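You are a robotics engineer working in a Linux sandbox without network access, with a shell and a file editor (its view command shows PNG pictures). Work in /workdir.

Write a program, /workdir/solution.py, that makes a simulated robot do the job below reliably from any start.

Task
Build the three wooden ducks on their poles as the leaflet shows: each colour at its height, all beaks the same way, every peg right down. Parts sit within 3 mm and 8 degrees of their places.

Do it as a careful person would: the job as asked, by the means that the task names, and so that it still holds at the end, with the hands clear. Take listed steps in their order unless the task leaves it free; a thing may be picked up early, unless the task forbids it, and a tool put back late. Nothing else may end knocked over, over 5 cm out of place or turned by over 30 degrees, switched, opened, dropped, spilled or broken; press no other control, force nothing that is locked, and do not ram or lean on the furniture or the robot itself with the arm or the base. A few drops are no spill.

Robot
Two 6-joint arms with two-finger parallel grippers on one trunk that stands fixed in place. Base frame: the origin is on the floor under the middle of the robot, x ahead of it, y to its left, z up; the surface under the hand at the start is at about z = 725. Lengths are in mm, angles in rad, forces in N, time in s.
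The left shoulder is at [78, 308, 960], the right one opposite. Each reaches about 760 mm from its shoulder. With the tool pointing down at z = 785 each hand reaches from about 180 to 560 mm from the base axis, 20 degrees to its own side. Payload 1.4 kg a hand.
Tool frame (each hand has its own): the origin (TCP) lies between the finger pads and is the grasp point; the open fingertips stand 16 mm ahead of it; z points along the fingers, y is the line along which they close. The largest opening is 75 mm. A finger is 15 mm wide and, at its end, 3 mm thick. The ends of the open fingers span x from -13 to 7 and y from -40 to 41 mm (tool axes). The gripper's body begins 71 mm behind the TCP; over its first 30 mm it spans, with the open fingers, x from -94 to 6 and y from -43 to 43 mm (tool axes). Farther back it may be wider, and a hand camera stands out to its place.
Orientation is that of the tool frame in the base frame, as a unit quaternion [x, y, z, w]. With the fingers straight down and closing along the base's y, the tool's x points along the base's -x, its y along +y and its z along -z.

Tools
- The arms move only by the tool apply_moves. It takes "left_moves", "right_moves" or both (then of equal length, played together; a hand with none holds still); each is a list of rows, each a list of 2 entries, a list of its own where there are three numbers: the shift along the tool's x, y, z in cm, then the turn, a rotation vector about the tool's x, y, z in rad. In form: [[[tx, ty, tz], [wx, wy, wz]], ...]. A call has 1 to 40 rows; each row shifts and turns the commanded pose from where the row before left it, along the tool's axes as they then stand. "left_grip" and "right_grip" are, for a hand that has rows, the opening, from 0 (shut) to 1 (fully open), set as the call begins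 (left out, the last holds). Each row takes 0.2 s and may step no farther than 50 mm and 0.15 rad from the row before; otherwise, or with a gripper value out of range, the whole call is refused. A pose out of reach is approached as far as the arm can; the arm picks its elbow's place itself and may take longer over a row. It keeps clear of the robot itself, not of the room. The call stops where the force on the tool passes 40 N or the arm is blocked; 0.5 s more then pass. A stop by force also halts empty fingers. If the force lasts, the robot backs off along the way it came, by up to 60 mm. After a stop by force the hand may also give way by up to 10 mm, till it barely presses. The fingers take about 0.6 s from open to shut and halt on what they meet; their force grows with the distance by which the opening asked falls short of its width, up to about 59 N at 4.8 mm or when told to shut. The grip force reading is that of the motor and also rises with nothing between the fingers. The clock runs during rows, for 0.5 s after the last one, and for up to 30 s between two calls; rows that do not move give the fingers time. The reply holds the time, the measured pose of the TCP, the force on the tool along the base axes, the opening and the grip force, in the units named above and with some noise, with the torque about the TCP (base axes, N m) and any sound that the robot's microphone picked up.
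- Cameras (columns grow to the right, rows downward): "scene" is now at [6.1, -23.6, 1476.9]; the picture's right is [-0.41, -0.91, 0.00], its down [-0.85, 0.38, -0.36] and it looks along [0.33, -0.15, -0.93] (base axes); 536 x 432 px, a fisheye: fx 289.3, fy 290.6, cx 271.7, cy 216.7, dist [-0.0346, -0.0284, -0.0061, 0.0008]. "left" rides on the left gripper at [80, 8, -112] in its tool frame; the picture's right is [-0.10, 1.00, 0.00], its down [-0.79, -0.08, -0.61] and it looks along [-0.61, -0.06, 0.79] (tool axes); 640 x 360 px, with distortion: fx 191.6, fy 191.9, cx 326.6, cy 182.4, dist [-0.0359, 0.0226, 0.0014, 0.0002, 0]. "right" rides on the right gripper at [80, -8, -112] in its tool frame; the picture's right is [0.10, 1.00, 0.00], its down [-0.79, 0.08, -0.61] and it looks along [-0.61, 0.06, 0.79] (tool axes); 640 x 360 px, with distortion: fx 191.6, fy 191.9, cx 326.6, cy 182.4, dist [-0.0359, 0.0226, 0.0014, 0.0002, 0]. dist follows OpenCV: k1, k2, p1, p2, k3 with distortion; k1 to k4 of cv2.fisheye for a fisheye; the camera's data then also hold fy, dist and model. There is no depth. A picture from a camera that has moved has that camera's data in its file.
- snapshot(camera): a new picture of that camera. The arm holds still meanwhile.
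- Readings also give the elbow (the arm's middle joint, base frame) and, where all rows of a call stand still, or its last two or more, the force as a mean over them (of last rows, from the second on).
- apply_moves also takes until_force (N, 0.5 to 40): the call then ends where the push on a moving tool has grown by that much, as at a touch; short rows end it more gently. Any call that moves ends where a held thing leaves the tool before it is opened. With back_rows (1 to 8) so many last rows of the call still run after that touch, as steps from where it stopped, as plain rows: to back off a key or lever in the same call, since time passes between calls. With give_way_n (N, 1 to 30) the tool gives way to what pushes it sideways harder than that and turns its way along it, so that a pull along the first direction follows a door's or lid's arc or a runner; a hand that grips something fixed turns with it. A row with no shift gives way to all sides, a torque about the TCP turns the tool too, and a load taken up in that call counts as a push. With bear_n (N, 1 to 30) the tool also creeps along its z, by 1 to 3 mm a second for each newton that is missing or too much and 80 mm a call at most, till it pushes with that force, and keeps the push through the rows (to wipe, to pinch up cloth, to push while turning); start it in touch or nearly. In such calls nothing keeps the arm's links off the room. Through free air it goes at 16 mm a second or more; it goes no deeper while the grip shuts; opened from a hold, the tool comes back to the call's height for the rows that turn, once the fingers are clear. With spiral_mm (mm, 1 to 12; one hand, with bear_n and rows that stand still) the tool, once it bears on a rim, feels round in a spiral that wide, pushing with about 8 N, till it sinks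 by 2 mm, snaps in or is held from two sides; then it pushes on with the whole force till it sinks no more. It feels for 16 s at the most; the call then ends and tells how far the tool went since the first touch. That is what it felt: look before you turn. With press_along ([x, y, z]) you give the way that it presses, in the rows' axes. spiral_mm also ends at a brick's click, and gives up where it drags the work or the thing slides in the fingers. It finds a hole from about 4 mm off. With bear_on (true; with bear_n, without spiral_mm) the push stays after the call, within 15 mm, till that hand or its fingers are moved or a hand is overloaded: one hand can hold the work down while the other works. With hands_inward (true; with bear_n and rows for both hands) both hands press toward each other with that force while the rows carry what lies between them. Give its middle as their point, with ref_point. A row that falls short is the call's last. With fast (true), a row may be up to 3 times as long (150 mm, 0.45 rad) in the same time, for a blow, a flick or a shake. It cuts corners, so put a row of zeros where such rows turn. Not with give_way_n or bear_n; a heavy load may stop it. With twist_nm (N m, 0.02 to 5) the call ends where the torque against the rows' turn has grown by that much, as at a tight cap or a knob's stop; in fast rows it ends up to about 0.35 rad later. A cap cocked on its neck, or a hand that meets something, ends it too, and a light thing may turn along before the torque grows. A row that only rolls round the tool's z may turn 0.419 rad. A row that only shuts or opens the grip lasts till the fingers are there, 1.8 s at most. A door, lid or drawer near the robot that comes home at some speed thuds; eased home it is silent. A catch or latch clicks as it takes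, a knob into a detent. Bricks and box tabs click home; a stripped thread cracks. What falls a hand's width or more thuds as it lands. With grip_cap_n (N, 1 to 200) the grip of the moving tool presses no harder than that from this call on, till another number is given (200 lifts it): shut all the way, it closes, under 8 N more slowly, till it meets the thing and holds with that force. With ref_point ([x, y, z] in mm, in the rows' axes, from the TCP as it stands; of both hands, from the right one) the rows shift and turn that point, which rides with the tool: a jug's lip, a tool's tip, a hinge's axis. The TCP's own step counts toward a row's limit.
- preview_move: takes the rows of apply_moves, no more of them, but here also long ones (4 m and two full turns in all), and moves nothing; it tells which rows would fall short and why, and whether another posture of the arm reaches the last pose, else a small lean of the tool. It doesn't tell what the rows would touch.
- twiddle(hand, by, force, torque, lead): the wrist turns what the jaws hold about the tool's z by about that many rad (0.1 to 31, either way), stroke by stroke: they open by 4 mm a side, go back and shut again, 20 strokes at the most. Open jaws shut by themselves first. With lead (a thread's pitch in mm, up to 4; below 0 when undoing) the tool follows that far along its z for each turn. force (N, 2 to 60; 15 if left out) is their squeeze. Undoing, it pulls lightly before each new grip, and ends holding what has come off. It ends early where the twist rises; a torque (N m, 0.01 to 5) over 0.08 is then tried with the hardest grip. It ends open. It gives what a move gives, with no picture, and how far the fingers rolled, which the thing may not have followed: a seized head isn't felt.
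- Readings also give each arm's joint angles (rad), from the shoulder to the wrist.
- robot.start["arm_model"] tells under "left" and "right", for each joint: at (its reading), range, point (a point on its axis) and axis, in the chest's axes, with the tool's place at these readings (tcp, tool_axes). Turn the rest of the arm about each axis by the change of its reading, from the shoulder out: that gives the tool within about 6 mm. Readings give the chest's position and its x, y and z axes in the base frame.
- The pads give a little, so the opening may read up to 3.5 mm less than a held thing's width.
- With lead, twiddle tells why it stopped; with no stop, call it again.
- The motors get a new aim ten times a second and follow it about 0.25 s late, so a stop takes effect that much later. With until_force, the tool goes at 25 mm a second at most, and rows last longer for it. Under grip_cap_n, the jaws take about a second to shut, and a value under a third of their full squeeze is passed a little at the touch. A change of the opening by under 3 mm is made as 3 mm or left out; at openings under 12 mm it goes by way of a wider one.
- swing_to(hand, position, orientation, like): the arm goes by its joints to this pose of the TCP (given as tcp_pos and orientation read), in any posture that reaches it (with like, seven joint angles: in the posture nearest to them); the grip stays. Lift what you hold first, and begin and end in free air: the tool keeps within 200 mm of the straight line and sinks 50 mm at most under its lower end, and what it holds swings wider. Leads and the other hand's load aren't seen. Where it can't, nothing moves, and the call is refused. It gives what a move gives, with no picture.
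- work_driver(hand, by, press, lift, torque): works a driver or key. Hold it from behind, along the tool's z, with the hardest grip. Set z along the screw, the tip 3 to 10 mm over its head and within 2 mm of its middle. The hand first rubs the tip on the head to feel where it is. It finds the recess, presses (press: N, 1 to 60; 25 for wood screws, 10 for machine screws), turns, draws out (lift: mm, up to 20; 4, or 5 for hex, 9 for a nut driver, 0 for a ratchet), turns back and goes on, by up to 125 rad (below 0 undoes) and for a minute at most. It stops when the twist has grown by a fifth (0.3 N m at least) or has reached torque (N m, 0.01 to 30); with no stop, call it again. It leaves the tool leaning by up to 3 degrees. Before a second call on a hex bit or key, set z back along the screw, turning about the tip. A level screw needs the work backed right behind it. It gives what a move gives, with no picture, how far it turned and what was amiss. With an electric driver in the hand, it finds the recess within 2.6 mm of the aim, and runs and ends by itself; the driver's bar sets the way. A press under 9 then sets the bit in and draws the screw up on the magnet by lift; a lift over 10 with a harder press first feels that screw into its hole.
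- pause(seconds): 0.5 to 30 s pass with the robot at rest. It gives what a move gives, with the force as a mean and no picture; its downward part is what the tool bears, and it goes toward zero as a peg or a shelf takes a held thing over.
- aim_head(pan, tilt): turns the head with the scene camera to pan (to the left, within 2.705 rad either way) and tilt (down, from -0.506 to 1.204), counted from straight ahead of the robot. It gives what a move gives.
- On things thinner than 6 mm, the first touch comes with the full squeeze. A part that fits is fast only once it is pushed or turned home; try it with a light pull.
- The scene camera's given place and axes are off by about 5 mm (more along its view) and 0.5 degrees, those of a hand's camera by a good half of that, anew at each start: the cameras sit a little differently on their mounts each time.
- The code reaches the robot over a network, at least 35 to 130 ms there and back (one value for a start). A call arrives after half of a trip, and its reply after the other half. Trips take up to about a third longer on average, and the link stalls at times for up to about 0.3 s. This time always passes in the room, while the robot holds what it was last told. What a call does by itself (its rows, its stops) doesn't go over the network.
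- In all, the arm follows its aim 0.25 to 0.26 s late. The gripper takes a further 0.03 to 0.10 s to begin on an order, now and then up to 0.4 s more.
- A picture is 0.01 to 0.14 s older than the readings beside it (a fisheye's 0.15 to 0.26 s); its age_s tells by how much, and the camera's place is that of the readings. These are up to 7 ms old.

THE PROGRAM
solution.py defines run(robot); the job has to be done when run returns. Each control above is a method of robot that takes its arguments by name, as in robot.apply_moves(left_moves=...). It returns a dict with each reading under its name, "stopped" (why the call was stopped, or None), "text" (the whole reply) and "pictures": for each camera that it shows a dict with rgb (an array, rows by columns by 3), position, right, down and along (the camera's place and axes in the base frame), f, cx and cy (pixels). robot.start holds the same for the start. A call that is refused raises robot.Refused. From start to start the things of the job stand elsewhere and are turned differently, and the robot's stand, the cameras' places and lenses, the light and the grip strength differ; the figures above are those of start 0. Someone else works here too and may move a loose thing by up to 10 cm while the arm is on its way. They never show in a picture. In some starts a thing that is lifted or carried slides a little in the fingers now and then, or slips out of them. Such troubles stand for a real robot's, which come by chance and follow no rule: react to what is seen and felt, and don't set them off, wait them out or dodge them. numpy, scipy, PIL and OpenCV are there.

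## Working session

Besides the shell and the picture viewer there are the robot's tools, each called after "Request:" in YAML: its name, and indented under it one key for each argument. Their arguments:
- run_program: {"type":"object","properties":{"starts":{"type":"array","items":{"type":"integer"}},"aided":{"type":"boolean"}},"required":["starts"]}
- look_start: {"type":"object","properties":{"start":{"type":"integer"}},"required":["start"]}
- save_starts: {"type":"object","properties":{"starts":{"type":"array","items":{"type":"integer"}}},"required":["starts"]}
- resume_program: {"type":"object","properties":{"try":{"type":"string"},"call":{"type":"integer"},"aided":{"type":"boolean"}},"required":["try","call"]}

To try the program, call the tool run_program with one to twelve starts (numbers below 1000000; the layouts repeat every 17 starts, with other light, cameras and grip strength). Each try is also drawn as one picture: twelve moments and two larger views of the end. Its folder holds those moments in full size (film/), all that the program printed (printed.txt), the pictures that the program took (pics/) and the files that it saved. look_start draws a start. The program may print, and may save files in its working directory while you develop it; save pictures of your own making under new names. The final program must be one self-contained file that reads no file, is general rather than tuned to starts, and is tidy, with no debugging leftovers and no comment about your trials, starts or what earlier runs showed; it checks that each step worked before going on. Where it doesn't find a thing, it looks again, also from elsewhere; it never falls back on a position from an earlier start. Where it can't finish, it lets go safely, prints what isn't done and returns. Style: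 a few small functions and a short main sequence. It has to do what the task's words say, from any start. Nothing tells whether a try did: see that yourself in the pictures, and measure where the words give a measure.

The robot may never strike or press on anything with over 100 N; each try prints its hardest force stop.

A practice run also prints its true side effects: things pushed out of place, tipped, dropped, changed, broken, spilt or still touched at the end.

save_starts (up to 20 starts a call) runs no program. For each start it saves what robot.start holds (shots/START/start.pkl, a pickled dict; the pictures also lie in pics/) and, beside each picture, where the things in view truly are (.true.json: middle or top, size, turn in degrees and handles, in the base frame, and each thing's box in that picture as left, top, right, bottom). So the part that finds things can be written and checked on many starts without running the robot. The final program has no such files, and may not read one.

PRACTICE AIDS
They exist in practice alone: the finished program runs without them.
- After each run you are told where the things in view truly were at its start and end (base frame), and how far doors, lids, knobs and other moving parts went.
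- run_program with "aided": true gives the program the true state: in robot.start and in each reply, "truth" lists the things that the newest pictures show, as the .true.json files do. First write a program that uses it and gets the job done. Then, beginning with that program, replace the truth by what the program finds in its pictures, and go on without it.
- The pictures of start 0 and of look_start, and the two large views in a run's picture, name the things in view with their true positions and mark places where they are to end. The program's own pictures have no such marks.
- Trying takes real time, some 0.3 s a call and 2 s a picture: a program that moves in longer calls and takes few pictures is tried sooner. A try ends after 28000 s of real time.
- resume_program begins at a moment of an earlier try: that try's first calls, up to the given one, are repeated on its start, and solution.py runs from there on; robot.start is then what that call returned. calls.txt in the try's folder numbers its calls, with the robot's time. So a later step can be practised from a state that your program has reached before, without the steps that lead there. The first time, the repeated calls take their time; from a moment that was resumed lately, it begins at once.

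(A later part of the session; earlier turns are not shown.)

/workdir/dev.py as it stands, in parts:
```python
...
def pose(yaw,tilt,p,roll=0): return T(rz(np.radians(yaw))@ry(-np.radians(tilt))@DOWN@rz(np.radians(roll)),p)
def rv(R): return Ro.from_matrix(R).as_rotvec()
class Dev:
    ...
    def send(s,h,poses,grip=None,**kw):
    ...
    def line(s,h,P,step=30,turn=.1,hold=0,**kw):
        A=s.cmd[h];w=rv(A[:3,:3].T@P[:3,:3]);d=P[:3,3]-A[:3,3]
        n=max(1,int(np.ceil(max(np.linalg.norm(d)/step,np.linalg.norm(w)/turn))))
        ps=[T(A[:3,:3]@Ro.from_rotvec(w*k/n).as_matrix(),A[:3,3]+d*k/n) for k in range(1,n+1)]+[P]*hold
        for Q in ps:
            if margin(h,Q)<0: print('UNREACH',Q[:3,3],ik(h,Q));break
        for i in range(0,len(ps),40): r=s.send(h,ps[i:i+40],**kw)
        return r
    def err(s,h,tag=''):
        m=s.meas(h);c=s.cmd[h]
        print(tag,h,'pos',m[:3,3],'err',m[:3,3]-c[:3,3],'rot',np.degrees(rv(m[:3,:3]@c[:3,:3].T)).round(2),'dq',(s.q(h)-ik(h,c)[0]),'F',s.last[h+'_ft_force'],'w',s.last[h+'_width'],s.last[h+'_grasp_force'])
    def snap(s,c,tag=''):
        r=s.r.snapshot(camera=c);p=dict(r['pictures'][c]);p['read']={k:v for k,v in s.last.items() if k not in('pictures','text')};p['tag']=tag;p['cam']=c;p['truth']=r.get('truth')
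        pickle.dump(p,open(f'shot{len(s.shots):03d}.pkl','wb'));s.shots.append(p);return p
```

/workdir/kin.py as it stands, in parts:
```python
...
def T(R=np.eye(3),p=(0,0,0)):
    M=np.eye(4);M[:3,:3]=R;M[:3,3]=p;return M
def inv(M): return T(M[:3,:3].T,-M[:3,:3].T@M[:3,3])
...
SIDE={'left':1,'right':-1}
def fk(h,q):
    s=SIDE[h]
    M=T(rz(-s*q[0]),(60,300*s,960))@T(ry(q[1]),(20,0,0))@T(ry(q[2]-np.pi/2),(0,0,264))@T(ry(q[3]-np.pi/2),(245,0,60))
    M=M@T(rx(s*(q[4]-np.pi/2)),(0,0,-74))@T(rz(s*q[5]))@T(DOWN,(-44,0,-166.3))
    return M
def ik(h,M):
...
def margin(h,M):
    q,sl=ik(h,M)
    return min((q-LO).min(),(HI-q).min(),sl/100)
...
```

View /workdir/v/a.png

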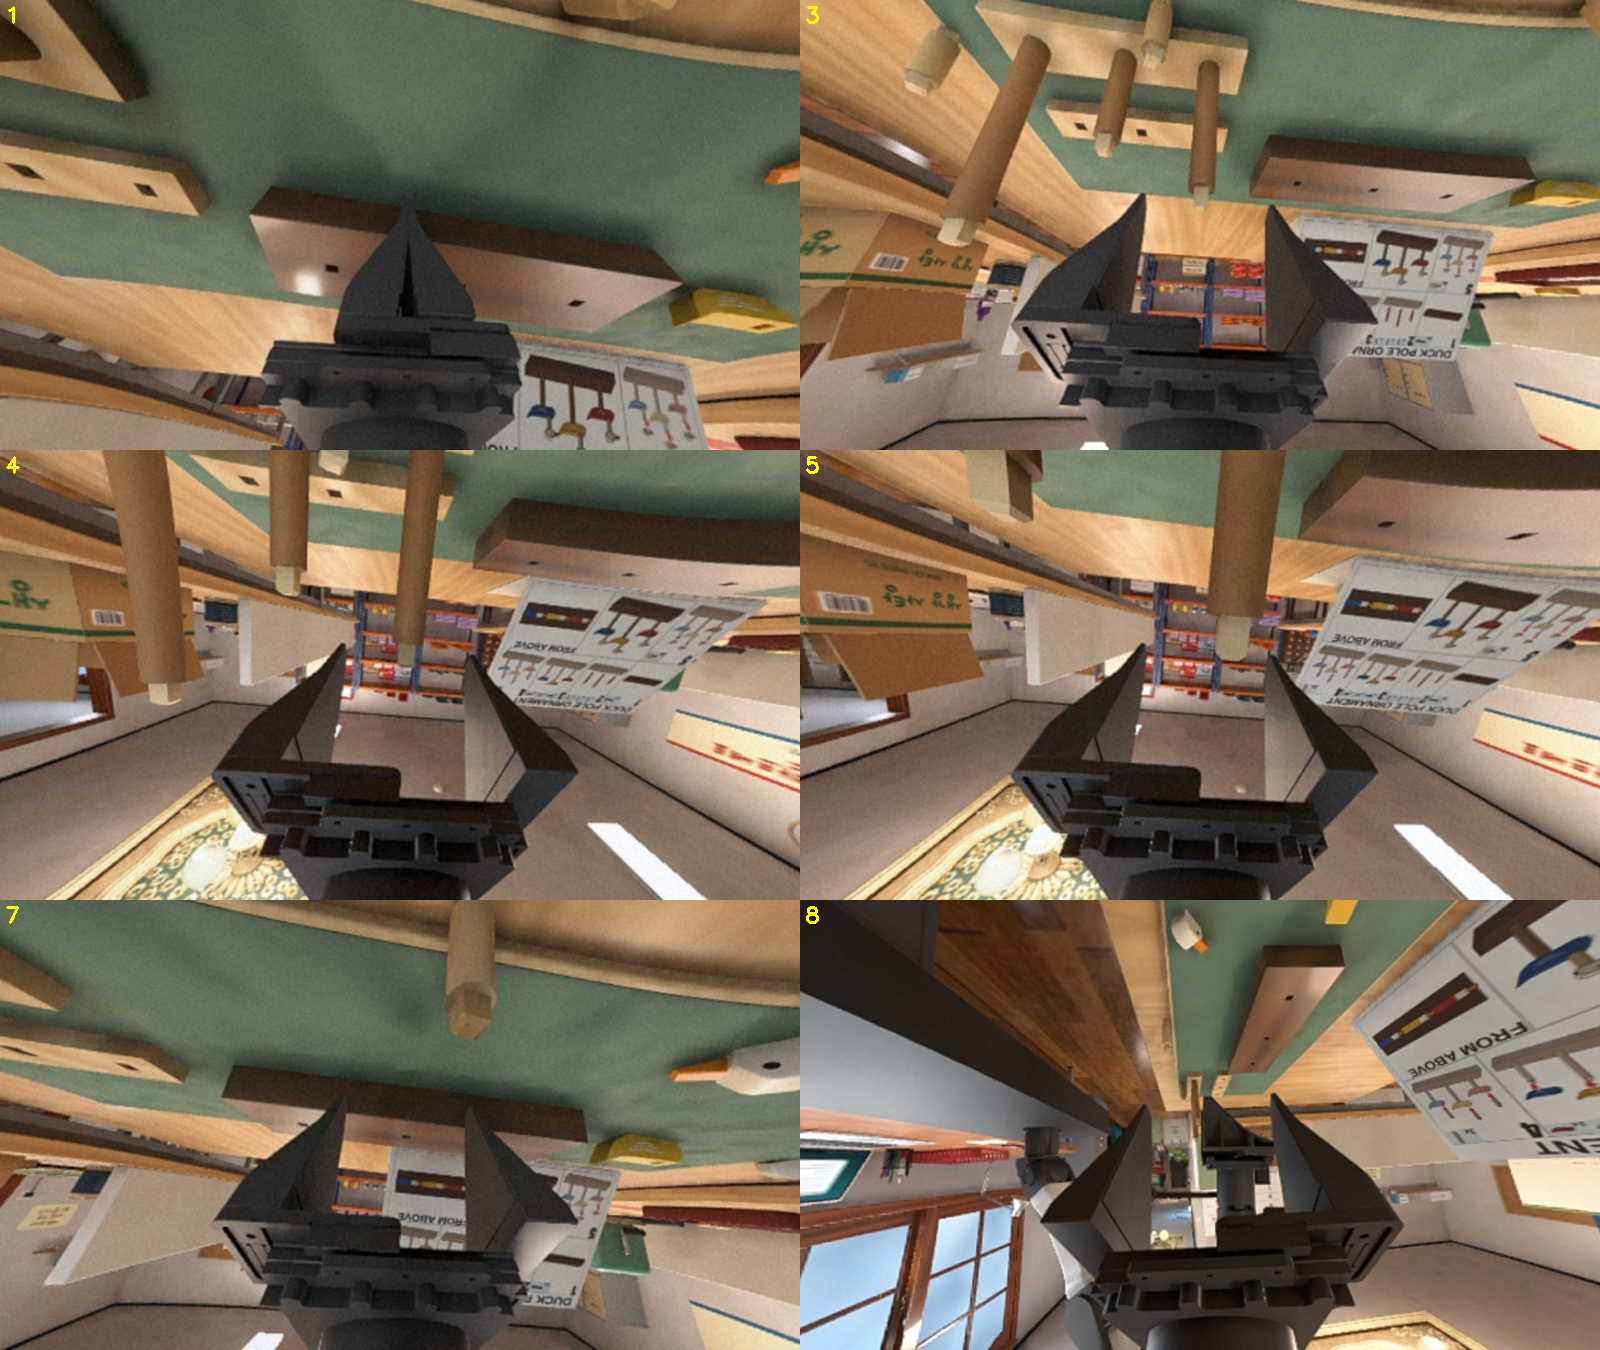

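```bash
cd /workdir; cat >> dev.py <<'E'
    def jmove(s,h,P,**kw):
        q0=ik(h,s.cmd[h])[0];q1=ik(h,P)[0]
        n=1
        while True:
            ps=[fk(h,q0+(q1-q0)*k/n) for k in range(n+1)]
            if all(np.linalg.norm(a[:3,3]-b[:3,3])<40 and np.linalg.norm(rv(a[:3,:3].T@b[:3,:3]))<.13 for a,b in zip(ps,ps[1:])):break
            n+=1
        ps=ps[1:]
        for i in range(0,len(ps),40): r=s.send(h,ps[i:i+40],**kw)
        return r
E
cat > solution.py <<'E'
import sys;sys.path.insert(0,'/workdir')
from dev import *
def run(robot):
    d=Dev(robot);rng=np.random.default_rng(1)
    st=[t for t in robot.start['truth'] if 'long pole' in t['name']]
    sx,sy=st[0]['centre'][0]+110,st[0]['centre'][1]+340
    park={'left':pose(30,0,(220,480,1000)),'right':pose(-30,0,(220,-480,1000))}
    for h in SIDE: d.jmove(h,park[h])
    d.last.update(robot.aim_head(pan=0,tilt=1.1));d.snap('scene')
    for h in SIDE:
        n=0
        while n<30:
            p=(rng.uniform(sx-180,sx+20),rng.uniform(sy-(100 if h=='left' else 350),sy+(350 if h=='left' else 100)),rng.uniform(850,960))
            if p[1]<sy-80: p=(p[0],p[1],rng.uniform(940,980))
            P=pose(rng.uniform(-110,110),rng.uniform(-20,40),p)
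            if margin(h,P)<.08: continue
            cam=P@[80,0,-112,1];v=P@[-.61,0,.79,0];a=cam+v*(745-cam[2])/v[2]
            if abs(a[0]-sx)>120 or not sy-330<a[1]<sy+250: continue
            q0=ik(h,d.cmd[h])[0];q1=ik(h,P)[0]
            mid=[fk(h,q0+(q1-q0)*k)[:3,3] for k in np.linspace(0,1,12)]
            if any(m[2]<(935 if m[1]<sy-80 else 840) for m in mid): continue
            d.jmove(h,P);d.err(h);d.snap(h);n+=1
        d.line(h,T(p=(0,0,20))@d.cmd[h])
        d.jmove(h,park[h])
    d.snap('scene')
E
```

```text
(no output)
```

Request:
run_program:
  starts: [8,17]
  aided: true

```text
start 8: the program ran to its end; ended at 190 s after 129 calls; force stops 0; side effects: none; picture: runs/006_start8/film.png
truly, at the start (base frame, mm): short pole middle [400.0, -295.0, 783.0], turned -90.0 degrees; red duck body middle [489.0, 284.0, 750.0], turned 175.0 degrees; duck neck middle [359.0, -34.0, 762.0], turned -19.0 degrees; duck head middle [342.0, 242.0, 734.0], turned -100.0 degrees; long pole middle [400.0, -355.0, 813.0], turned -90.0 degrees; yellow duck body middle [384.0, 67.0, 750.0], turned 0.0 degrees; duck neck middle [534.0, -357.0, 762.0], turned -134.0 degrees; duck head middle [359.0, 333.0, 743.0], turned -118.0 degrees; middle pole middle [400.0, -235.0, 798.0], turned -90.0 degrees; blue duck body middle [494.0, 222.0, 750.0], turned -15.0 degrees; duck neck middle [369.0, -432.0, 753.0], turned 27.0 degrees; duck head middle [388.0, 173.0, 743.0], turned 27.0 degrees; walnut stand middle [510.0, -15.0, 749.0], turned -90.0 degrees; duck kit board middle [500.0, -15.0, 736.0], turned -90.0 degrees
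truly, at the end (base frame, mm): short pole middle [400.0, -295.0, 783.0], turned -90.0 degrees; red duck body middle [489.0, 284.0, 750.0], turned 175.0 degrees; duck neck middle [359.0, -34.0, 762.0], turned -19.0 degrees; duck head middle [342.0, 242.0, 734.0], turned -100.0 degrees; long pole middle [400.0, -355.0, 813.0], turned -90.0 degrees; yellow duck body middle [384.0, 67.0, 750.0], turned 0.0 degrees; duck neck middle [534.0, -357.0, 762.0], turned -134.0 degrees; duck head middle [359.0, 333.0, 743.0], turned -118.0 degrees; middle pole middle [400.0, -235.0, 798.0], turned -90.0 degrees; blue duck body middle [494.0, 222.0, 750.0], turned -15.0 degrees; duck neck middle [369.0, -432.0, 753.0], turned 27.0 degrees; duck head middle [388.0, 173.0, 743.0], turned 27.0 degrees
truly, parts that move: ginger sweet carton back flap turns from 0 (shut) to 108 (open) degrees: 106 at the start, 106 to 106 on the way, 106 at the end
407] rot [0.2  0.94 0.51] dq [ 0.006  0.018 -0.01   0.004 -0.01  -0.006] F [2.7, 0.0, 0.5] w 74.9 0.1
 right pos [369.   71.9 912. ] err [-0.226 -4.74   1.349] rot [-0.53 -0.25  0.35] dq [-0.005 -0.011  0.009  0.007  0.009 -0.012] F [-7.2, -4.9, -2.3] w 74.9 0.1
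 right pos [342.4 -75.4 916.4] err [-1.795  2.965 -2.745] rot [-0.04  0.99  0.12] dq [ 0.004  0.014 -0.01   0.008 -0.009  0.005] F [4.7, 3.7, 1.7] w 74.9 0.0
 right pos [426.5  67.  871.2] err [-0.667 -0.29   5.362] rot [ 0.53 -0.3   0.27] dq [-0.001 -0.02   0.019 -0.008 -0.005 -0.005] F [-8.2, -9.9, -2.0] w 74.9 0.0
 right pos [434.2 -80.8 871.5] err [2.291 3.621 5.33 ] rot [ 0.5  -1.34  0.05] dq [ 0.006 -0.011 -0.008 -0.004  0.006  0.006] F [-1.9, -1.2, -1.1] w 74.9 0.0
 right pos [363.   52.6 877.2] err [-0.227 -2.165 -5.691] rot [-0.76  0.72  0.36] dq [-0.002  0.016 -0.006  0.008 -0.002 -0.009] F [5.1, 4.5, 0.0] w 74.9 0.2
 right pos [ 370.9 -183.5  961.2] err [ 0.97   0.654 -1.424] rot [-0.35  0.72 -0.17] dq [ 0.004  0.017 -0.014  0.011  0.003  0.004] F [4.3, 2.0, 2.0] w 74.9 0.0
 right pos [420.2   8.6 867.3] err [0.542 0.567 3.067] rot [ 0.97 -0.29 -0.55] dq [-0.004 -0.017  0.02  -0.015 -0.01   0.008] F [-7.4, -7.4, -2.3] w 74.9 0.0
 right pos [405.9 -54.  911.8] err [-2.986  2.522 -5.167] rot [-0.04  1.03  0.95] dq [ 0.004  0.017 -0.006  0.005 -0.007 -0.012] F [2.3, 1.5, -1.0] w 74.9 0.1
 right pos [460.6 -40.7 937.4] err [-1.165  1.355  2.331] rot [-0.46 -0.73  0.27] dq [ 0.006 -0.012  0.007 -0.004  0.011  0.001] F [-8.7, -2.3, -3.4] w 74.9 0.1
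 right pos [ 408.3 -157.5  938.6] err [-1.521  3.862 -2.819] rot [0.28 0.97 0.06] dq [ 0.006  0.015 -0.009  0.009 -0.011  0.006] F [2.2, 1.5, -0.7] w 74.9 0.1
 right pos [ 442.3 -101.6  948.1] err [ 0.763 -2.313  2.619] rot [-0.22 -1.01  0.22] dq [-0.002 -0.016  0.014 -0.012  0.01  -0.004] F [-2.6, -2.7, -0.1] w 74.9 0.2
 right pos [355.2   0.2 877.4] err [0.632 1.251 6.202] rot [ 0.9   0.01 -0.44] dq [-0.003 -0.012 -0.004  0.005 -0.012  0.006] F [-1.9, -1.8, 1.3] w 74.9 0.2
 right pos [442.2 -78.8 858. ] err [-2.266  0.622  3.549] rot [-0.41 -0.27 -0.1 ] dq [ 0.006 -0.01   0.004  0.005  0.009  0.006] F [-8.2, -3.5, -0.3] w 74.9 0.1
 right pos [380.  -54.4 914.2] err [ 1.754 -2.743 -2.104] rot [-0.82  0.17  0.07] dq [-0.003  0.011 -0.009  0.009  0.007 -0.009] F [6.0, 4.2, 2.1] w 74.9 0.0
 right pos [ 411.  -133.9  965.2] err [-2.398  2.189  1.699] rot [ 0.49 -0.32  0.66] dq [ 0.005 -0.014  0.014 -0.01  -0.006 -0.006] F [-5.9, -2.5, -3.1] w 74.9 0.1

start 17: the program ran to its end; ended at 184 s after 129 calls; force stops 0; side effects: none; picture: runs/006_start17/film.png
truly, at the start (base frame, mm): short pole middle [400.0, -395.0, 783.0], turned -90.0 degrees; red duck body middle [428.0, 309.0, 746.0], turned 32.0 degrees; duck neck middle [346.0, -117.0, 753.0], turned 81.0 degrees; duck head middle [514.0, 310.0, 738.0], turned -55.0 degrees; long pole middle [400.0, -455.0, 813.0], turned -90.0 degrees; yellow duck body middle [510.0, 119.0, 750.0], turned -90.0 degrees; duck neck middle [370.0, -368.0, 762.0], turned -23.0 degrees; duck head middle [385.0, 39.0, 743.0], turned 131.0 degrees; middle pole middle [400.0, -335.0, 798.0], turned -90.0 degrees; blue duck body middle [375.0, 214.0, 750.0], turned 130.0 degrees; duck neck middle [410.0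, -521.0, 762.0], turned -131.0 degrees; duck head middle [344.0, 109.0, 739.0], turned -152.0 degrees; walnut stand middle [510.0, -115.0, 749.0], turned -90.0 degrees; duck kit board middle [500.0, -115.0, 736.0], turned -90.0 degrees
truly, at the end (base frame, mm): short pole middle [400.0, -395.0, 783.0], turned -90.0 degrees; red duck body middle [428.0, 309.0, 746.0], turned 32.0 degrees; duck neck middle [346.0, -117.0, 753.0], turned 81.0 degrees; duck head middle [514.0, 310.0, 738.0], turned -55.0 degrees; long pole middle [400.0, -455.0, 813.0], turned -90.0 degrees; yellow duck body middle [510.0, 119.0, 750.0], turned -90.0 degrees; duck neck middle [370.0, -368.0, 762.0], turned -23.0 degrees; duck head middle [385.0, 39.0, 743.0], turned 131.0 degrees; middle pole middle [400.0, -335.0, 798.0], turned -90.0 degrees; blue duck body middle [375.0, 214.0, 750.0], turned 130.0 degrees; duck neck middle [410.0, -521.0, 762.0], turned -131.0 degrees; duck head middle [344.0, 109.0, 739.0], turned -152.0 degrees
29 0.39] dq [-0.006 -0.011  0.007 -0.    -0.015 -0.01 ] F [-0.2, -1.9, 0.4] w 75.0 0.0
 right pos [ 431.3 -182.5  868.7] err [-0.609  1.921  2.53 ] rot [-0.14 -0.81 -0.22] dq [ 0.007 -0.013  0.01  -0.009  0.005  0.01 ] F [-2.2, 0.1, 1.0] w 75.0 0.0
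 right pos [364.6 -48.5 878.3] err [ 1.373 -3.265 -4.591] rot [-0.73  0.49  0.25] dq [-0.006  0.015 -0.005  0.004  0.001 -0.011] F [3.3, 2.3, 0.0] w 75.0 0.0
 right pos [ 370.1 -283.4  961.3] err [ 0.17   0.754 -1.324] rot [-0.47  0.92 -0.05] dq [ 0.008  0.016 -0.012  0.013  0.011  0.006] F [3.5, 1.5, 0.0] w 75.0 0.0
 right pos [493.1 -68.  859.8] err [-0.939 -1.443  0.25 ] rot [0.43 0.26 0.05] dq [-0.004 -0.007  0.016 -0.006 -0.008 -0.004] F [-5.9, -3.2, -0.6] w 75.0 0.1
 right pos [ 503.8 -149.8  901.6] err [-2.61   0.314 -7.741] rot [-0.49  1.15 -0.25] dq [0.003 0.018 0.001 0.004 0.003 0.007] F [-7.3, -1.9, -1.9] w 75.0 0.1
 right pos [ 407.2 -154.1  913.4] err [-1.686  2.422 -3.567] rot [0.28 1.1  0.79] dq [ 0.004  0.018 -0.01   0.009 -0.01  -0.013] F [6.5, 2.2, 1.2] w 75.0 0.0
 right pos [ 460.1 -141.7  936.7] err [-1.665  0.355  1.631] rot [-0.16 -0.96  0.47] dq [ 0.004 -0.022  0.024 -0.019  0.006 -0.004] F [-7.4, 0.0, -1.3] w 75.0 0.1
 right pos [ 409.7 -256.9  937.8] err [-0.121  4.462 -3.619] rot [ 0.63  0.92 -0.02] dq [ 0.005  0.015 -0.005  0.003 -0.012  0.008] F [8.9, 1.7, 1.2] w 75.0 0.1
 right pos [ 441.1 -203.   946.7] err [-0.437 -3.713  1.219] rot [-0.32 -0.28  0.22] dq [-0.006 -0.008  0.007 -0.002  0.006 -0.012] F [-6.1, -2.3, -2.1] w 75.0 0.1
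 right pos [ 355.7 -100.5  867.7] err [ 1.132  0.551 -3.498] rot [ 0.02  1.06 -1.07] dq [-0.005  0.023 -0.015  0.01  -0.009  0.014] F [5.4, 3.7, 0.2] w 75.0 0.2
 right pos [ 441.  -178.8  857. ] err [-3.466  0.622  2.549] rot [-0.15 -0.21 -0.34] dq [ 0.005 -0.015  0.015 -0.001  0.004  0.01 ] F [-0.6, 1.2, 0.1] w 75.0 0.1
 right pos [ 379.8 -154.7  914.5] err [ 1.554 -3.043 -1.804] rot [-0.85  0.45 -0.05] dq [-0.005  0.014 -0.013  0.013  0.009 -0.009] F [4.5, 0.2, 0.6] w 75.0 0.1
 right pos [ 410.6 -233.1  964.2] err [-2.798  2.989  0.699] rot [ 0.76 -0.06  0.97] dq [ 0.003 -0.012  0.014 -0.007 -0.013 -0.012] F [-7.6, 0.2, -3.6] w 75.0 0.1
 right pos [517.6 -35.8 859.9] err [ 0.631 -3.282  1.38 ] rot [-0.45 -0.56  0.15] dq [-0.004 -0.011  0.014 -0.007  0.008 -0.007] F [-12.5, -5.5, -1.3] w 75.0 0.1
 right pos [ 381.1 -214.4  972.5] err [ 2.809  3.314 -2.363] rot [ 0.37  0.55 -0.15] dq [ 0.006  0.019 -0.015  0.003 -0.007  0.009] F [6.9, 1.1, 2.4] w 75.0 0.1
```

```bash
cd /workdir; cat > vis.py <<'E'
import cv2,pickle,glob
from kin import *
from scipy.spatial import ConvexHull
def rv(R): return Ro.from_matrix(R).as_rotvec()
def rot(w): return Ro.from_rotvec(w).as_matrix()
def ap(M,P): return np.asarray(P,float)@M[:3,:3].T+M[:3,3]
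def unit(v): return v/(np.linalg.norm(v,axis=-1,keepdims=True)+1e-12)
def box(x0,x1,y0,y1,z0,z1): return np.array([(x,y,z) for x in(x0,x1) for y in(y0,y1) for z in(z0,z1)],float)
def prism(prof,w): return np.array([(x,y,z) for x,z in prof for y in(-w/2,w/2)],float)
def rod(r,z0,z1,n=32): return np.array([(r*np.cos(a),r*np.sin(a),z) for a in np.arange(n)*2*np.pi/n for z in(z0,z1)])
class Shape:
    def __init__(s,pieces,marks=(),step=2.):
        s.pieces=[np.asarray(p,float) for p in pieces];s.planes=[];E=[];own=[]
        for k,V in enumerate(s.pieces):
            H=ConvexHull(V);s.planes.append(np.unique(H.equations.round(6),axis=0))
            for i,nb in enumerate(H.neighbors):
                for j in nb[nb>i]:
                    n1,n2=H.equations[i,:3],H.equations[j,:3]
                    if n1@n2<.9999:
                        a,b=V[np.intersect1d(H.simplices[i],H.simplices[j])];E.append((a,b,n1,n2,n1@n2<.9));own.append(k)
        for loop,n in marks:
            loop=np.asarray(loop,float)
            for a,b in zip(loop,np.roll(loop,-1,0)): E.append((a,b,np.array(n,float),np.array(n,float),True));own.append(-1)
        P=[];eid=[]
        for i,(a,b,n1,n2,c) in enumerate(E):
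            m=max(1,int(round(np.linalg.norm(b-a)/step)));P.append(a+(b-a)*((np.arange(m)+.5)/m)[:,None]);eid+=[i]*m
        P=np.vstack(P);eid=np.array(eid);own=np.array(own)[eid]
        s.E=E;s.P=P;s.eid=eid;s.own=own
        s.D=np.array([unit(e[1]-e[0]) for e in E])[eid];s.N1=np.array([e[2] for e in E])[eid];s.N2=np.array([e[3] for e in E])[eid];s.crease=np.array([e[4] for e in E])[eid]
        s.len=np.array([np.linalg.norm(e[1]-e[0]) for e in E])[eid]/np.bincount(eid)[eid]
        keep=np.ones(len(P),bool)
        for k,pl in enumerate(s.planes):
            keep&=~(((P@pl[:,:3].T+pl[:,3]).max(1)<-.01)&(own!=k))
        for a in('P','eid','own','D','N1','N2','crease','len'): setattr(s,a,getattr(s,a)[keep])
        A=np.vstack(s.pieces);s.centre=(A.min(0)+A.max(0))/2;s.radius=np.linalg.norm(A-s.centre,axis=1).max()
    def hides(s,P,eye,grow=-.05):
        out=np.zeros(len(P),bool);d=eye-P
        t=np.clip(((s.centre-P)*d).sum(1)/(d*d).sum(1),0,1)
        near=np.nonzero(np.linalg.norm(P+d*t[:,None]-s.centre,axis=1)<s.radius+2*max(grow,0))[0]
        if not len(near): return out
        for pl in s.planes:
            a=P[near]@pl[:,:3].T+pl[:,3]-grow;b=eye@pl[:,:3].T+pl[:,3]-grow
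            with np.errstate(all='ignore'): t=a/(a-b)
            t0=np.where(a>0,np.where(b>0,2,t),0).max(1);t1=np.where(b>0,np.where(a>0,-1,t),1).min(1)
            out[near]|=t0<t1
        return out
class View:
    def __init__(s,p):
        s.p=p;s.rgb=p['rgb'];s.img=cv2.GaussianBlur(p['rgb'].astype(np.float32),(0,0),.6)
        R=np.array([p['right'],p['down'],p['along']],float).T;U,_,Vt=np.linalg.svd(R)
        s.given=T(U@Vt,p['position']);s.C=s.given.copy()
        s.f=np.array([p['f'],p['fy']]);s.c=np.array([p['cx'],p['cy']]);s.k=np.array(p['dist']);s.fish=p['model']=='fisheye'
    def lens(s,Q):
        z=np.maximum(Q[...,2],1e-3);x,y=Q[...,0]/z,Q[...,1]/z;r2=x*x+y*y;k=s.k
        if s.fish:
            r=np.sqrt(r2)+1e-9;t=np.arctan(r);t2=t*t;g=t*(1+t2*(k[0]+t2*(k[1]+t2*(k[2]+t2*k[3]))))/r
            return np.stack([x*g,y*g],-1)*s.f+s.c
        r2=np.minimum(r2,20);g=1+r2*(k[0]+r2*(k[1]+r2*k[4]))
        return np.stack([x*g+2*k[2]*x*y+k[3]*(r2+2*x*x),y*g+k[2]*(r2+2*y*y)+2*k[3]*x*y],-1)*s.f+s.c
    def pix(s,P): return s.lens(ap(inv(s.C),P))
    def rays(s,uv):
        uv=np.asarray(uv,float).reshape(-1,1,2);K=np.array([[s.f[0],0,s.c[0]],[0,s.f[1],s.c[1]],[0,0,1]])
        xy=(cv2.fisheye.undistortPoints(uv,K,s.k) if s.fish else cv2.undistortPointsIter(uv,K,s.k,None,None,(3,30,1e-6)))[:,0]
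        return unit(np.c_[xy,np.ones(len(xy))]@s.C[:3,:3].T)
    def drop(s,uv,z):
        d=s.rays(uv);return s.C[:3,3]+d*((z-s.C[2,3])/d[:,2])[:,None]
    def inside(s,uv,m=3): return (uv[...,0]>m)&(uv[...,1]>m)&(uv[...,0]<s.rgb.shape[1]-1-m)&(uv[...,1]<s.rgb.shape[0]-1-m)
    def at(s,img,uv):
        uv=np.asarray(uv,np.float32);flat=uv.reshape(-1,2);n=len(flat);pad=(-n)%1024
        g=np.vstack([flat,np.zeros((pad,2),np.float32)]).reshape(-1,1024,2)
        o=cv2.remap(img,g,None,cv2.INTER_LINEAR,borderMode=cv2.BORDER_REPLICATE)
        return o.reshape(n+pad,-1)[:n].reshape(uv.shape[:-1]+img.shape[2:])
def load(run,i):
    return pickle.load(open(glob.glob(f'/workdir/runs/{run}*')[0]+f'/shot{i:03d}.pkl','rb'))
def visible(v,sh,M,others=(),mask=None):
    eye=ap(inv(M),v.C[:3,3]);d=eye-sh.P
    f1=(sh.N1*d).sum(1)>0;f2=(sh.N2*d).sum(1)>0
    i=np.nonzero((f1!=f2)|(f1&sh.crease))[0]
    W=ap(M,sh.P[i]);Q=ap(inv(v.C),W);uv=v.lens(Q);ok=(Q[:,2]>10)&v.inside(uv)
    i,W,uv=i[ok],W[ok],uv[ok]
    ok=~sh.hides(sh.P[i],eye)
    for o,Mo,g in others:
        Mi=inv(Mo);ok&=~o.hides(ap(Mi,W),ap(Mi,v.C[:3,3]),g)
    if mask is not None and len(i): ok&=~mask[uv[:,1].astype(int),uv[:,0].astype(int)]
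    return i[ok]
def find_edges(v,W,D,reach):
    uv=v.pix(W);t=v.pix(W+.1*D)-uv;scale=np.linalg.norm(t,axis=1)*10;t=unit(t);n=np.c_[-t[:,1],t[:,0]]
    s=np.arange(-np.ceil(reach*2)-2,np.ceil(reach*2)+2.1)*.5
    G=uv[:,None,None]+s[None,:,None,None]*n[:,None,None]+np.array([-.8,0,.8])[None,None,:,None]*t[:,None,None]
    prof=v.at(v.img,G).mean(2)
    g=np.linalg.norm(prof[:,2:]-prof[:,:-2],axis=2);s=s[1:-1]
    peak=(g[:,1:-1]>=g[:,2:])&(g[:,1:-1]>g[:,:-2])
    sc=np.where(peak,np.sqrt(g[:,1:-1])*np.exp(-.5*(s[1:-1]/(reach*.7))**2),0)
    j=sc.argmax(1)+1;r=np.arange(len(j));a,b,c=g[r,j-1],g[r,j],g[r,j+1]
    off=s[j]+.25*(a-c)/np.minimum(a-2*b+c,-1e-6)
    w=np.where(sc.max(1)>0,np.clip((b-2.5)/10,0,1),0)
    return uv+n*np.clip(off,-reach-1,reach+1)[:,None],n,w,scale
def jac(v,W,n):
    Q=ap(inv(v.C),W);u=v.lens(Q)
    J=np.stack([((v.lens(Q+.01*e)-u)*n).sum(1)*100 for e in np.eye(3)],1)
    return u,J@v.C[:3,:3].T
def moved(M,x,about):
    R=rot(x[3:]);return T(R,about-R@about+x[:3])@M
def draw(v,items,sc=3,crop=None,others=()):
    x0,y0,x1,y1=crop or (0,0,v.rgb.shape[1],v.rgb.shape[0])
    im=cv2.resize(v.rgb[y0:y1,x0:x1,::-1],None,fx=sc,fy=sc,interpolation=cv2.INTER_CUBIC).copy()
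    for k,(sh,M) in enumerate(items):
        i=visible(v,sh,M,[(a,b,-.05) for j,(a,b) in enumerate(items) if j!=k]+list(others))
        for u in (v.pix(ap(M,sh.P[i]))-(x0,y0)+.5)*sc-.5: cv2.circle(im,tuple(np.round(u*16).astype(int)),10,(255,0,255),-1,cv2.LINE_AA,4)
    return im
def sq(x,y,z,w): return [(x-w/2,y-w/2,z),(x+w/2,y-w/2,z),(x+w/2,y+w/2,z),(x-w/2,y+w/2,z)]
E
cat > t1.py <<'E'
from vis import *
UP=(0,0,1)
board=Shape([box(-145,145,-410,410,-9,0)],step=4)
stand=Shape([box(-45,45,-145,145,0,30)],[(sq(0,y,30,9),UP) for y in(-95,0,95)],step=3)
ims=[]
for i in (1,2,3,31,32,33):
    v=View(load('006_start8',i))
    ims.append(draw(v,[(board,T(p=(500,-15,734))),(stand,T(p=(510,-15,734)))],1.25))
cv2.imwrite('v/a.png',np.vstack([np.hstack(ims[i:i+2]) for i in(0,2,4)]))
E
python3 t1.py
```

```text
(no output)
```

View /workdir/v/a.png

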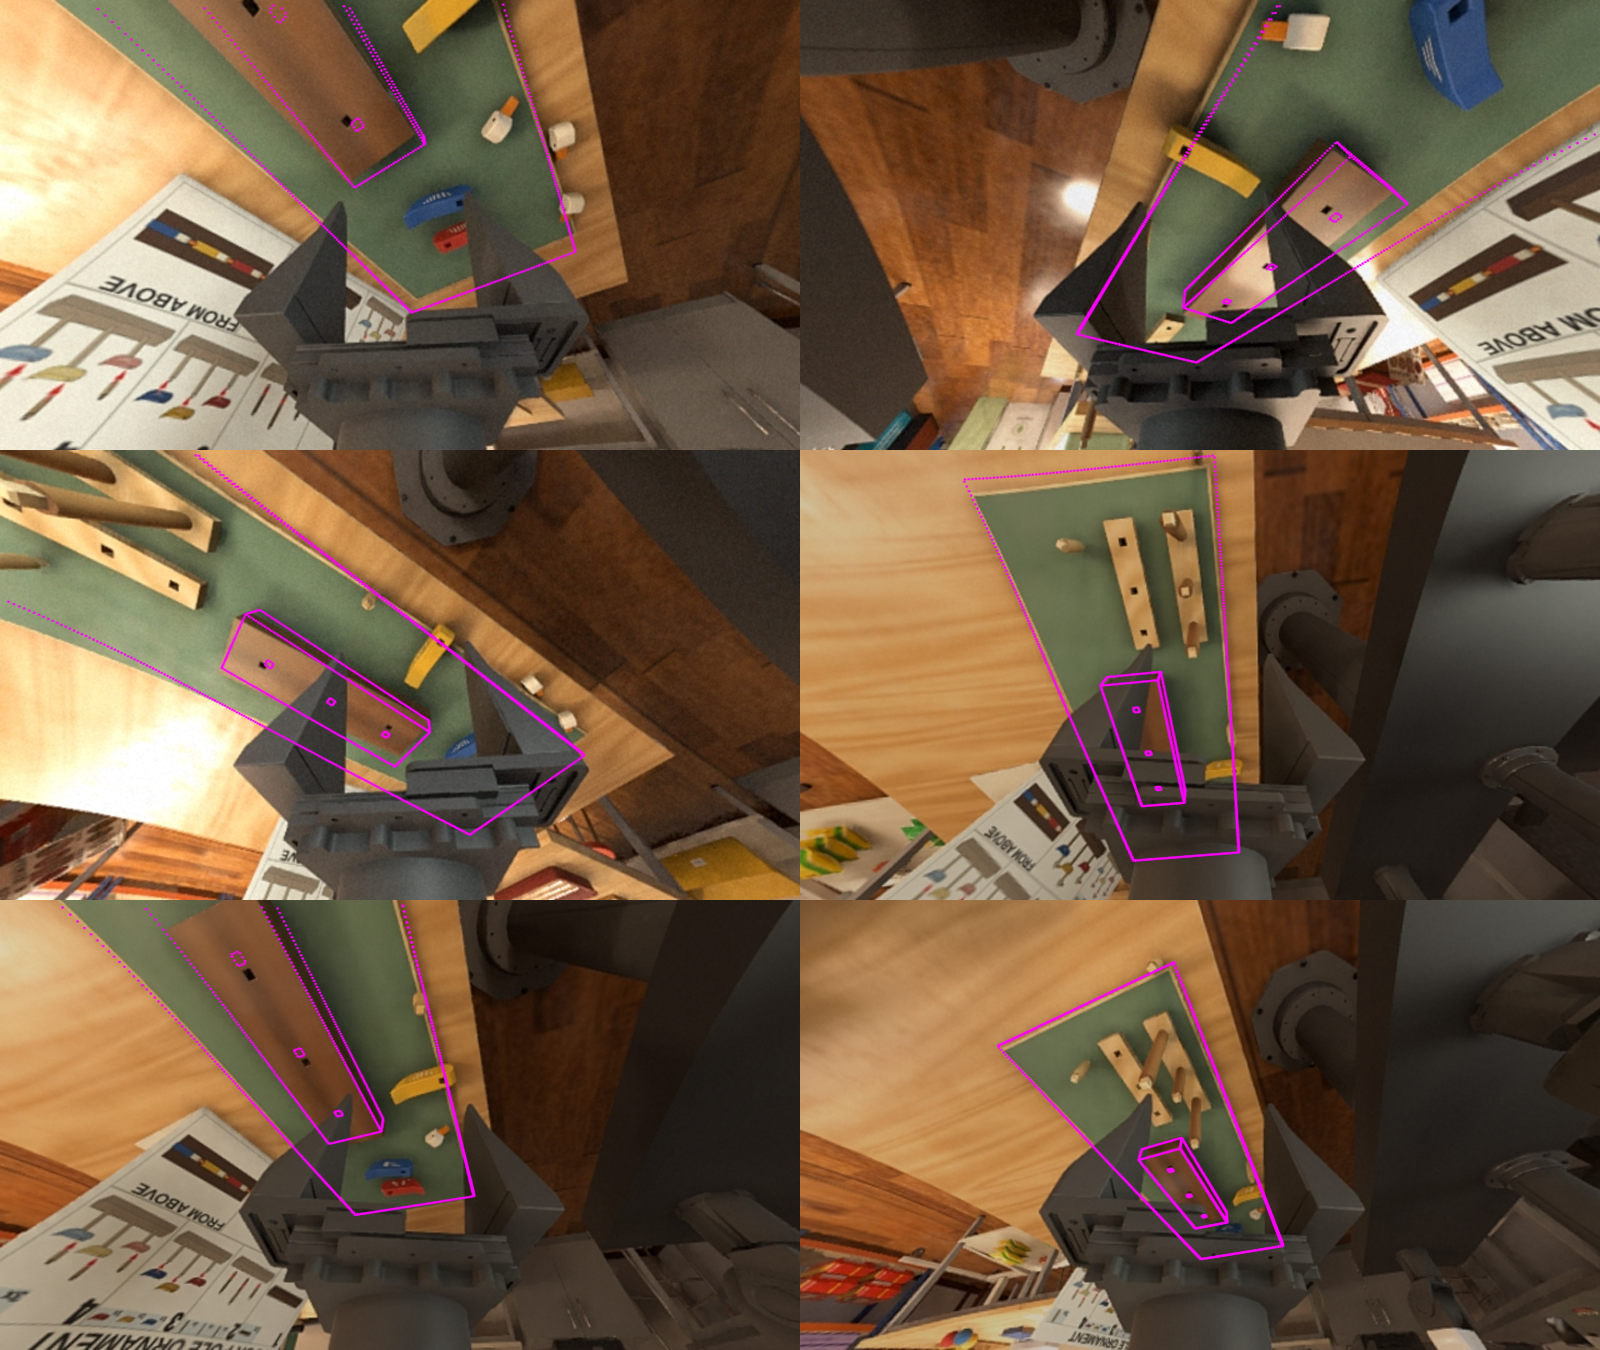

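```bash
cd /workdir; cat > t2.py <<'E'
from vis import *
ims=[];masks={}
for run in('006_start8','006_start17'):
  for h,rng in(('left',range(1,31)),('right',range(31,61))):
    A=np.array([load(run,i)['rgb'] for i in rng]).astype(np.float32)
    ch=(A[...,0]-A[...,2])/(A.sum(-1)+30);ch2=(A[...,1]-A[...,2])/(A.sum(-1)+30)
    s=np.mean(np.hypot(ch,ch2),0)
    m=(s<.075).astype(np.uint8);n,l=cv2.connectedComponents(m);m=(l==l[340,330])
    masks[run,h]=m
    ims.append(np.hstack([A.mean(0)[120:,140:520,::-1]*1.5,np.dstack([m[120:,140:520]*255.]*3)]))
pickle.dump(masks,open('masks.pkl','wb'))
cv2.imwrite('v/a.png',cv2.resize(np.vstack([np.hstack(ims[:2]),np.hstack(ims[2:])]),None,fx=1,fy=1))
E
python3 t2.py
```

```text
[ WARN:0@4.318] global loadsave.cpp:1063 imwrite_ Unsupported depth image for selected encoder is fallbacked to CV_8U.
```

View /workdir/v/a.png

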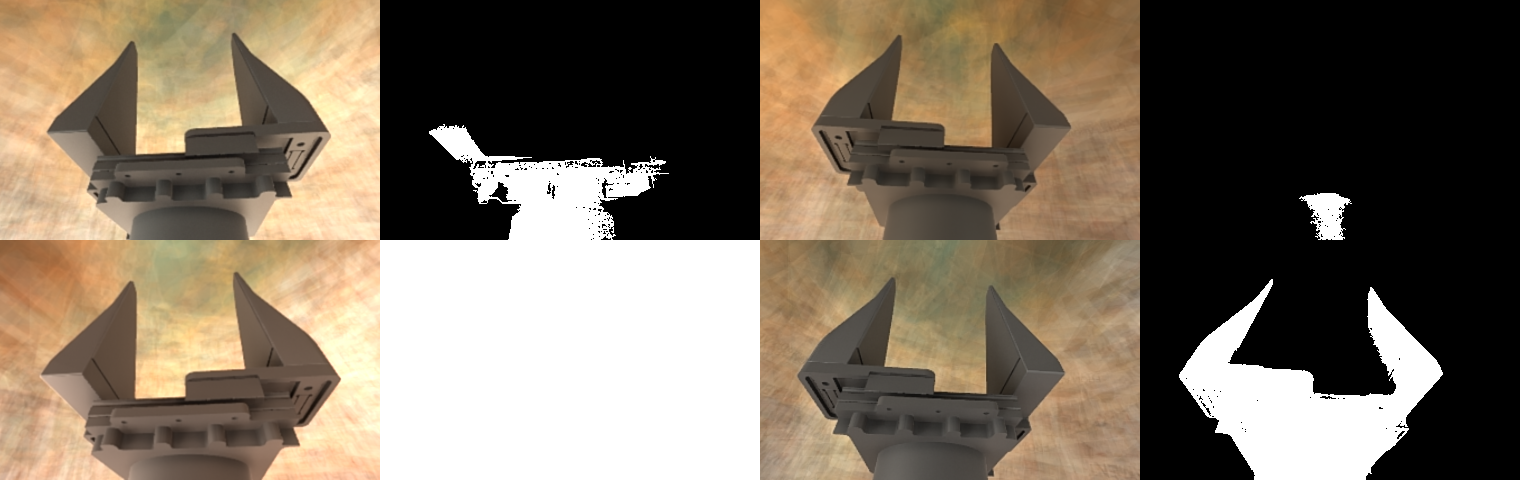

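```bash
cd /workdir; cat > t2.py <<'E'
from vis import *
masks={}
for run in('006_start8','006_start17'):
  for h,rng in(('left',range(1,31)),('right',range(31,61))):
    A=np.array([load(run,i)['rgb'] for i in rng]).astype(np.float32)
    M=A.mean(0);s=M[...,0]+M[...,1]-2*M[...,2]
    m=(cv2.GaussianBlur(s,(0,0),1)<42).astype(np.uint8);m[:140]=0;m[:,:165]=0;m[:,490:]=0
    m=cv2.morphologyEx(m,cv2.MORPH_CLOSE,np.ones((5,5)));n,l=cv2.connectedComponents(m);m=(l==l[340,330]).astype(np.uint8)
    masks[run,h]=cv2.dilate(m,np.ones((9,9)))>0;print(m.sum())
    np.save(f'mean_{run}_{h}.npy',M)
pickle.dump(masks,open('masks.pkl','wb'))
E
python3 t2.py
cat > t3.py <<'E'
from vis import *
UP=(0,0,1)
masks=pickle.load(open('masks.pkl','rb'))
def fitcam(v,items,mask,reaches,prior=None):
    for reach in reaches:
        Ws=[];Ds=[];ids=[]
        for k,(sh,M) in enumerate(items):
            i=visible(v,sh,M,[(a,b,-.05) for j,(a,b) in enumerate(items) if j!=k],mask)
            Ws.append(ap(M,sh.P[i]));Ds.append(sh.D[i]@M[:3,:3].T);ids.append(np.c_[np.full(len(i),k),i])
        W=np.vstack(Ws);D=np.vstack(Ds);ids=np.vstack(ids)
        u,n,w,sc=find_edges(v,W,D,reach);w=w*np.clip(sc,0,1)
        for it in range(4):
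            p,J=jac(v,W,n);r=((u-p)*n).sum(1);c=v.C[:3,3]
            A=-np.c_[J,np.cross(W-c,J)];ww=w/(1+(r/(.2*reach+.1))**2)
            L=np.diag([.02]*3+[100]*3);d=np.r_[c-v.given[:3,3],rv(v.C[:3,:3]@v.given[:3,:3].T)]
            H=A.T@(A*ww[:,None])+L
            v.C=moved(v.C,np.linalg.solve(H,A.T@(ww*r)-L@d),c)
    v.H=H;v.obs=(ids,W,u,n,w,r)
    return (w*(abs(r)<.7)).sum()/w.sum(),np.sqrt(np.average(np.minimum(r*r,1),weights=w))
if __name__=='__main__':
    felt=Shape([box(-141,141,-406,406,-.3,0)],step=4)
    stand=Shape([box(-45,45,-145,145,0,30)],[(sq(0,y,30,9),UP) for y in(-95,0,95)],step=3)
    out={}
    for run,(x,y) in(('006_start8',(500,-15)),('006_start17',(500,-115))):
        items=[(felt,T(p=(x,y,734))),(stand,T(p=(x+10,y,734)))]
        for i in range(1,61):
            v=View(load(run,i));s=fitcam(v,items,masks[run,v.p['cam']],[20,14,10,7,5,3,2,2])
            d=inv(v.given)@v.C;out[run,i]=v.C
            if i%4==0: print(run,i,np.round(s,2),d[:3,3].round(1),np.degrees(rv(d[:3,:3])).round(2))
    pickle.dump(out,open('cams.pkl','wb'))
E
time python3 t3.py
cat > t4.py <<'E'
from vis import *
cams=pickle.load(open('cams.pkl','rb'));masks=pickle.load(open('masks.pkl','rb'))
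def rect(v,x0,x1,y0,y1,z,s):
    X,Y=np.meshgrid(np.arange(x1,x0,-1/s),np.arange(y1,y0,-1/s),indexing='ij')
    return v.at(v.rgb,v.pix(np.stack([X,Y,X*0+z],-1)))
ims=[]
for i in (31,33):
    v=View(load('006_start8',i));v.C=cams['006_start8',i]
    ims.append(rect(v,340,540,-440,-180,748,3)[...,::-1])
cv2.imwrite('v/a.png',np.hstack(ims))
E
python3 t4.py
```

```text
28589
26615
30193
28228
006_start8 4 [0.93 0.34] [ 2.3  1.2 -1.5] [-0.33  0.18  4.66]
006_start8 8 [0.6  0.65] [53.5 -1.9 19.2] [ 1.68 -5.12 -2.96]
006_start8 12 [0.97 0.26] [ 10.3 -12.1   3.6] [-3.91 -1.6   3.28]
006_start8 16 [0.84 0.47] [11.3 -6.9  3.2] [-3.13 -1.9   4.  ]
006_start8 20 [0.56 0.68] [41.1 -1.5 11.6] [ 1.23 -4.69 -1.41]
006_start8 24 [0.95 0.3 ] [7.1 5.2 0.3] [ 2.15 -1.86  2.9 ]
006_start8 28 [0.95 0.32] [7.6 5.  1.6] [ 2.79 -1.79  2.87]
006_start8 32 [0.97 0.25] [ -3.7  -1.2 -13.1] [0.9  0.04 0.84]
006_start8 36 [0.99 0.23] [ -0.6   0.1 -10.2] [-0.57  0.2   0.82]
006_start8 40 [0.96 0.27] [ 0.6 -0.5 -4.9] [-0.61 -1.08 -0.32]
006_start8 44 [0.84 0.44] [ -1.7  -1.5 -12.9] [0.43 0.57 1.22]
006_start8 48 [0.97 0.31] [-3.8  0.8 -8.1] [ 1.04 -0.88  0.04]
006_start8 52 [0.98 0.24] [ -2.8  -2.8 -12.4] [0.58 0.23 1.23]
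006_start8 56 [0.97 0.21] [ 1.5  4.3 -8.3] [ 0.07 -1.13  0.12]
006_start8 60 [0.99 0.2 ] [  1.    2.3 -10.5] [ 0.33 -0.8  -0.15]
006_start17 4 [0.67 0.61] [29.3  7.8  9.4] [ 2.94 -4.92 -1.51]
006_start17 8 [0.91 0.4 ] [7.7 1.8 7. ] [-0.49 -0.29  3.4 ]
006_start17 12 [0.79 0.51] [23.1  9.8  7.1] [ 3.91 -2.95 -0.46]
006_start17 16 [0.56 0.69] [37.3  3.6 12.3] [ 2.38 -4.9  -2.54]
006_start17 20 [0.66 0.61] [30.5 -4.8  3.4] [ 2.18 -3.87 -1.35]
006_start17 24 [0.82 0.46] [10.1  1.2  5.1] [ 0.98 -2.84  1.43]
006_start17 28 [0.91 0.4 ] [9.4 1.5 6.4] [-0.25 -0.46  3.65]
006_start17 32 [0.96 0.31] [ 3.9  5.3 -2.8] [ 1.78 -1.31 -4.64]
006_start17 36 [0.95 0.34] [0.6 2.1 3.1] [ 0.89 -0.5  -5.97]
006_start17 40 [0.69 0.61] [-21.2   0.1  -4. ] [ 4.27  2.84 -1.92]
006_start17 44 [0.71 0.58] [ 21.3  13.1 -18.2] [ 3.58 -0.57 -3.95]
006_start17 48 [0.68 0.59] [10.4  4.6  8.4] [3.53 1.19 0.84]
006_start17 52 [0.8  0.49] [16.6  1.3 -5.5] [ 1.18 -3.14 -3.91]
006_start17 56 [0.75 0.55] [-9.8 -4.7 -6.4] [1.91 4.21 0.26]
006_start17 60 [0.97 0.29] [ 7.8 -0.4 -5.8] [ 1.09 -1.75 -4.62]
real	0m19.171s
user	0m17.162s
sys	0m0.479s
```

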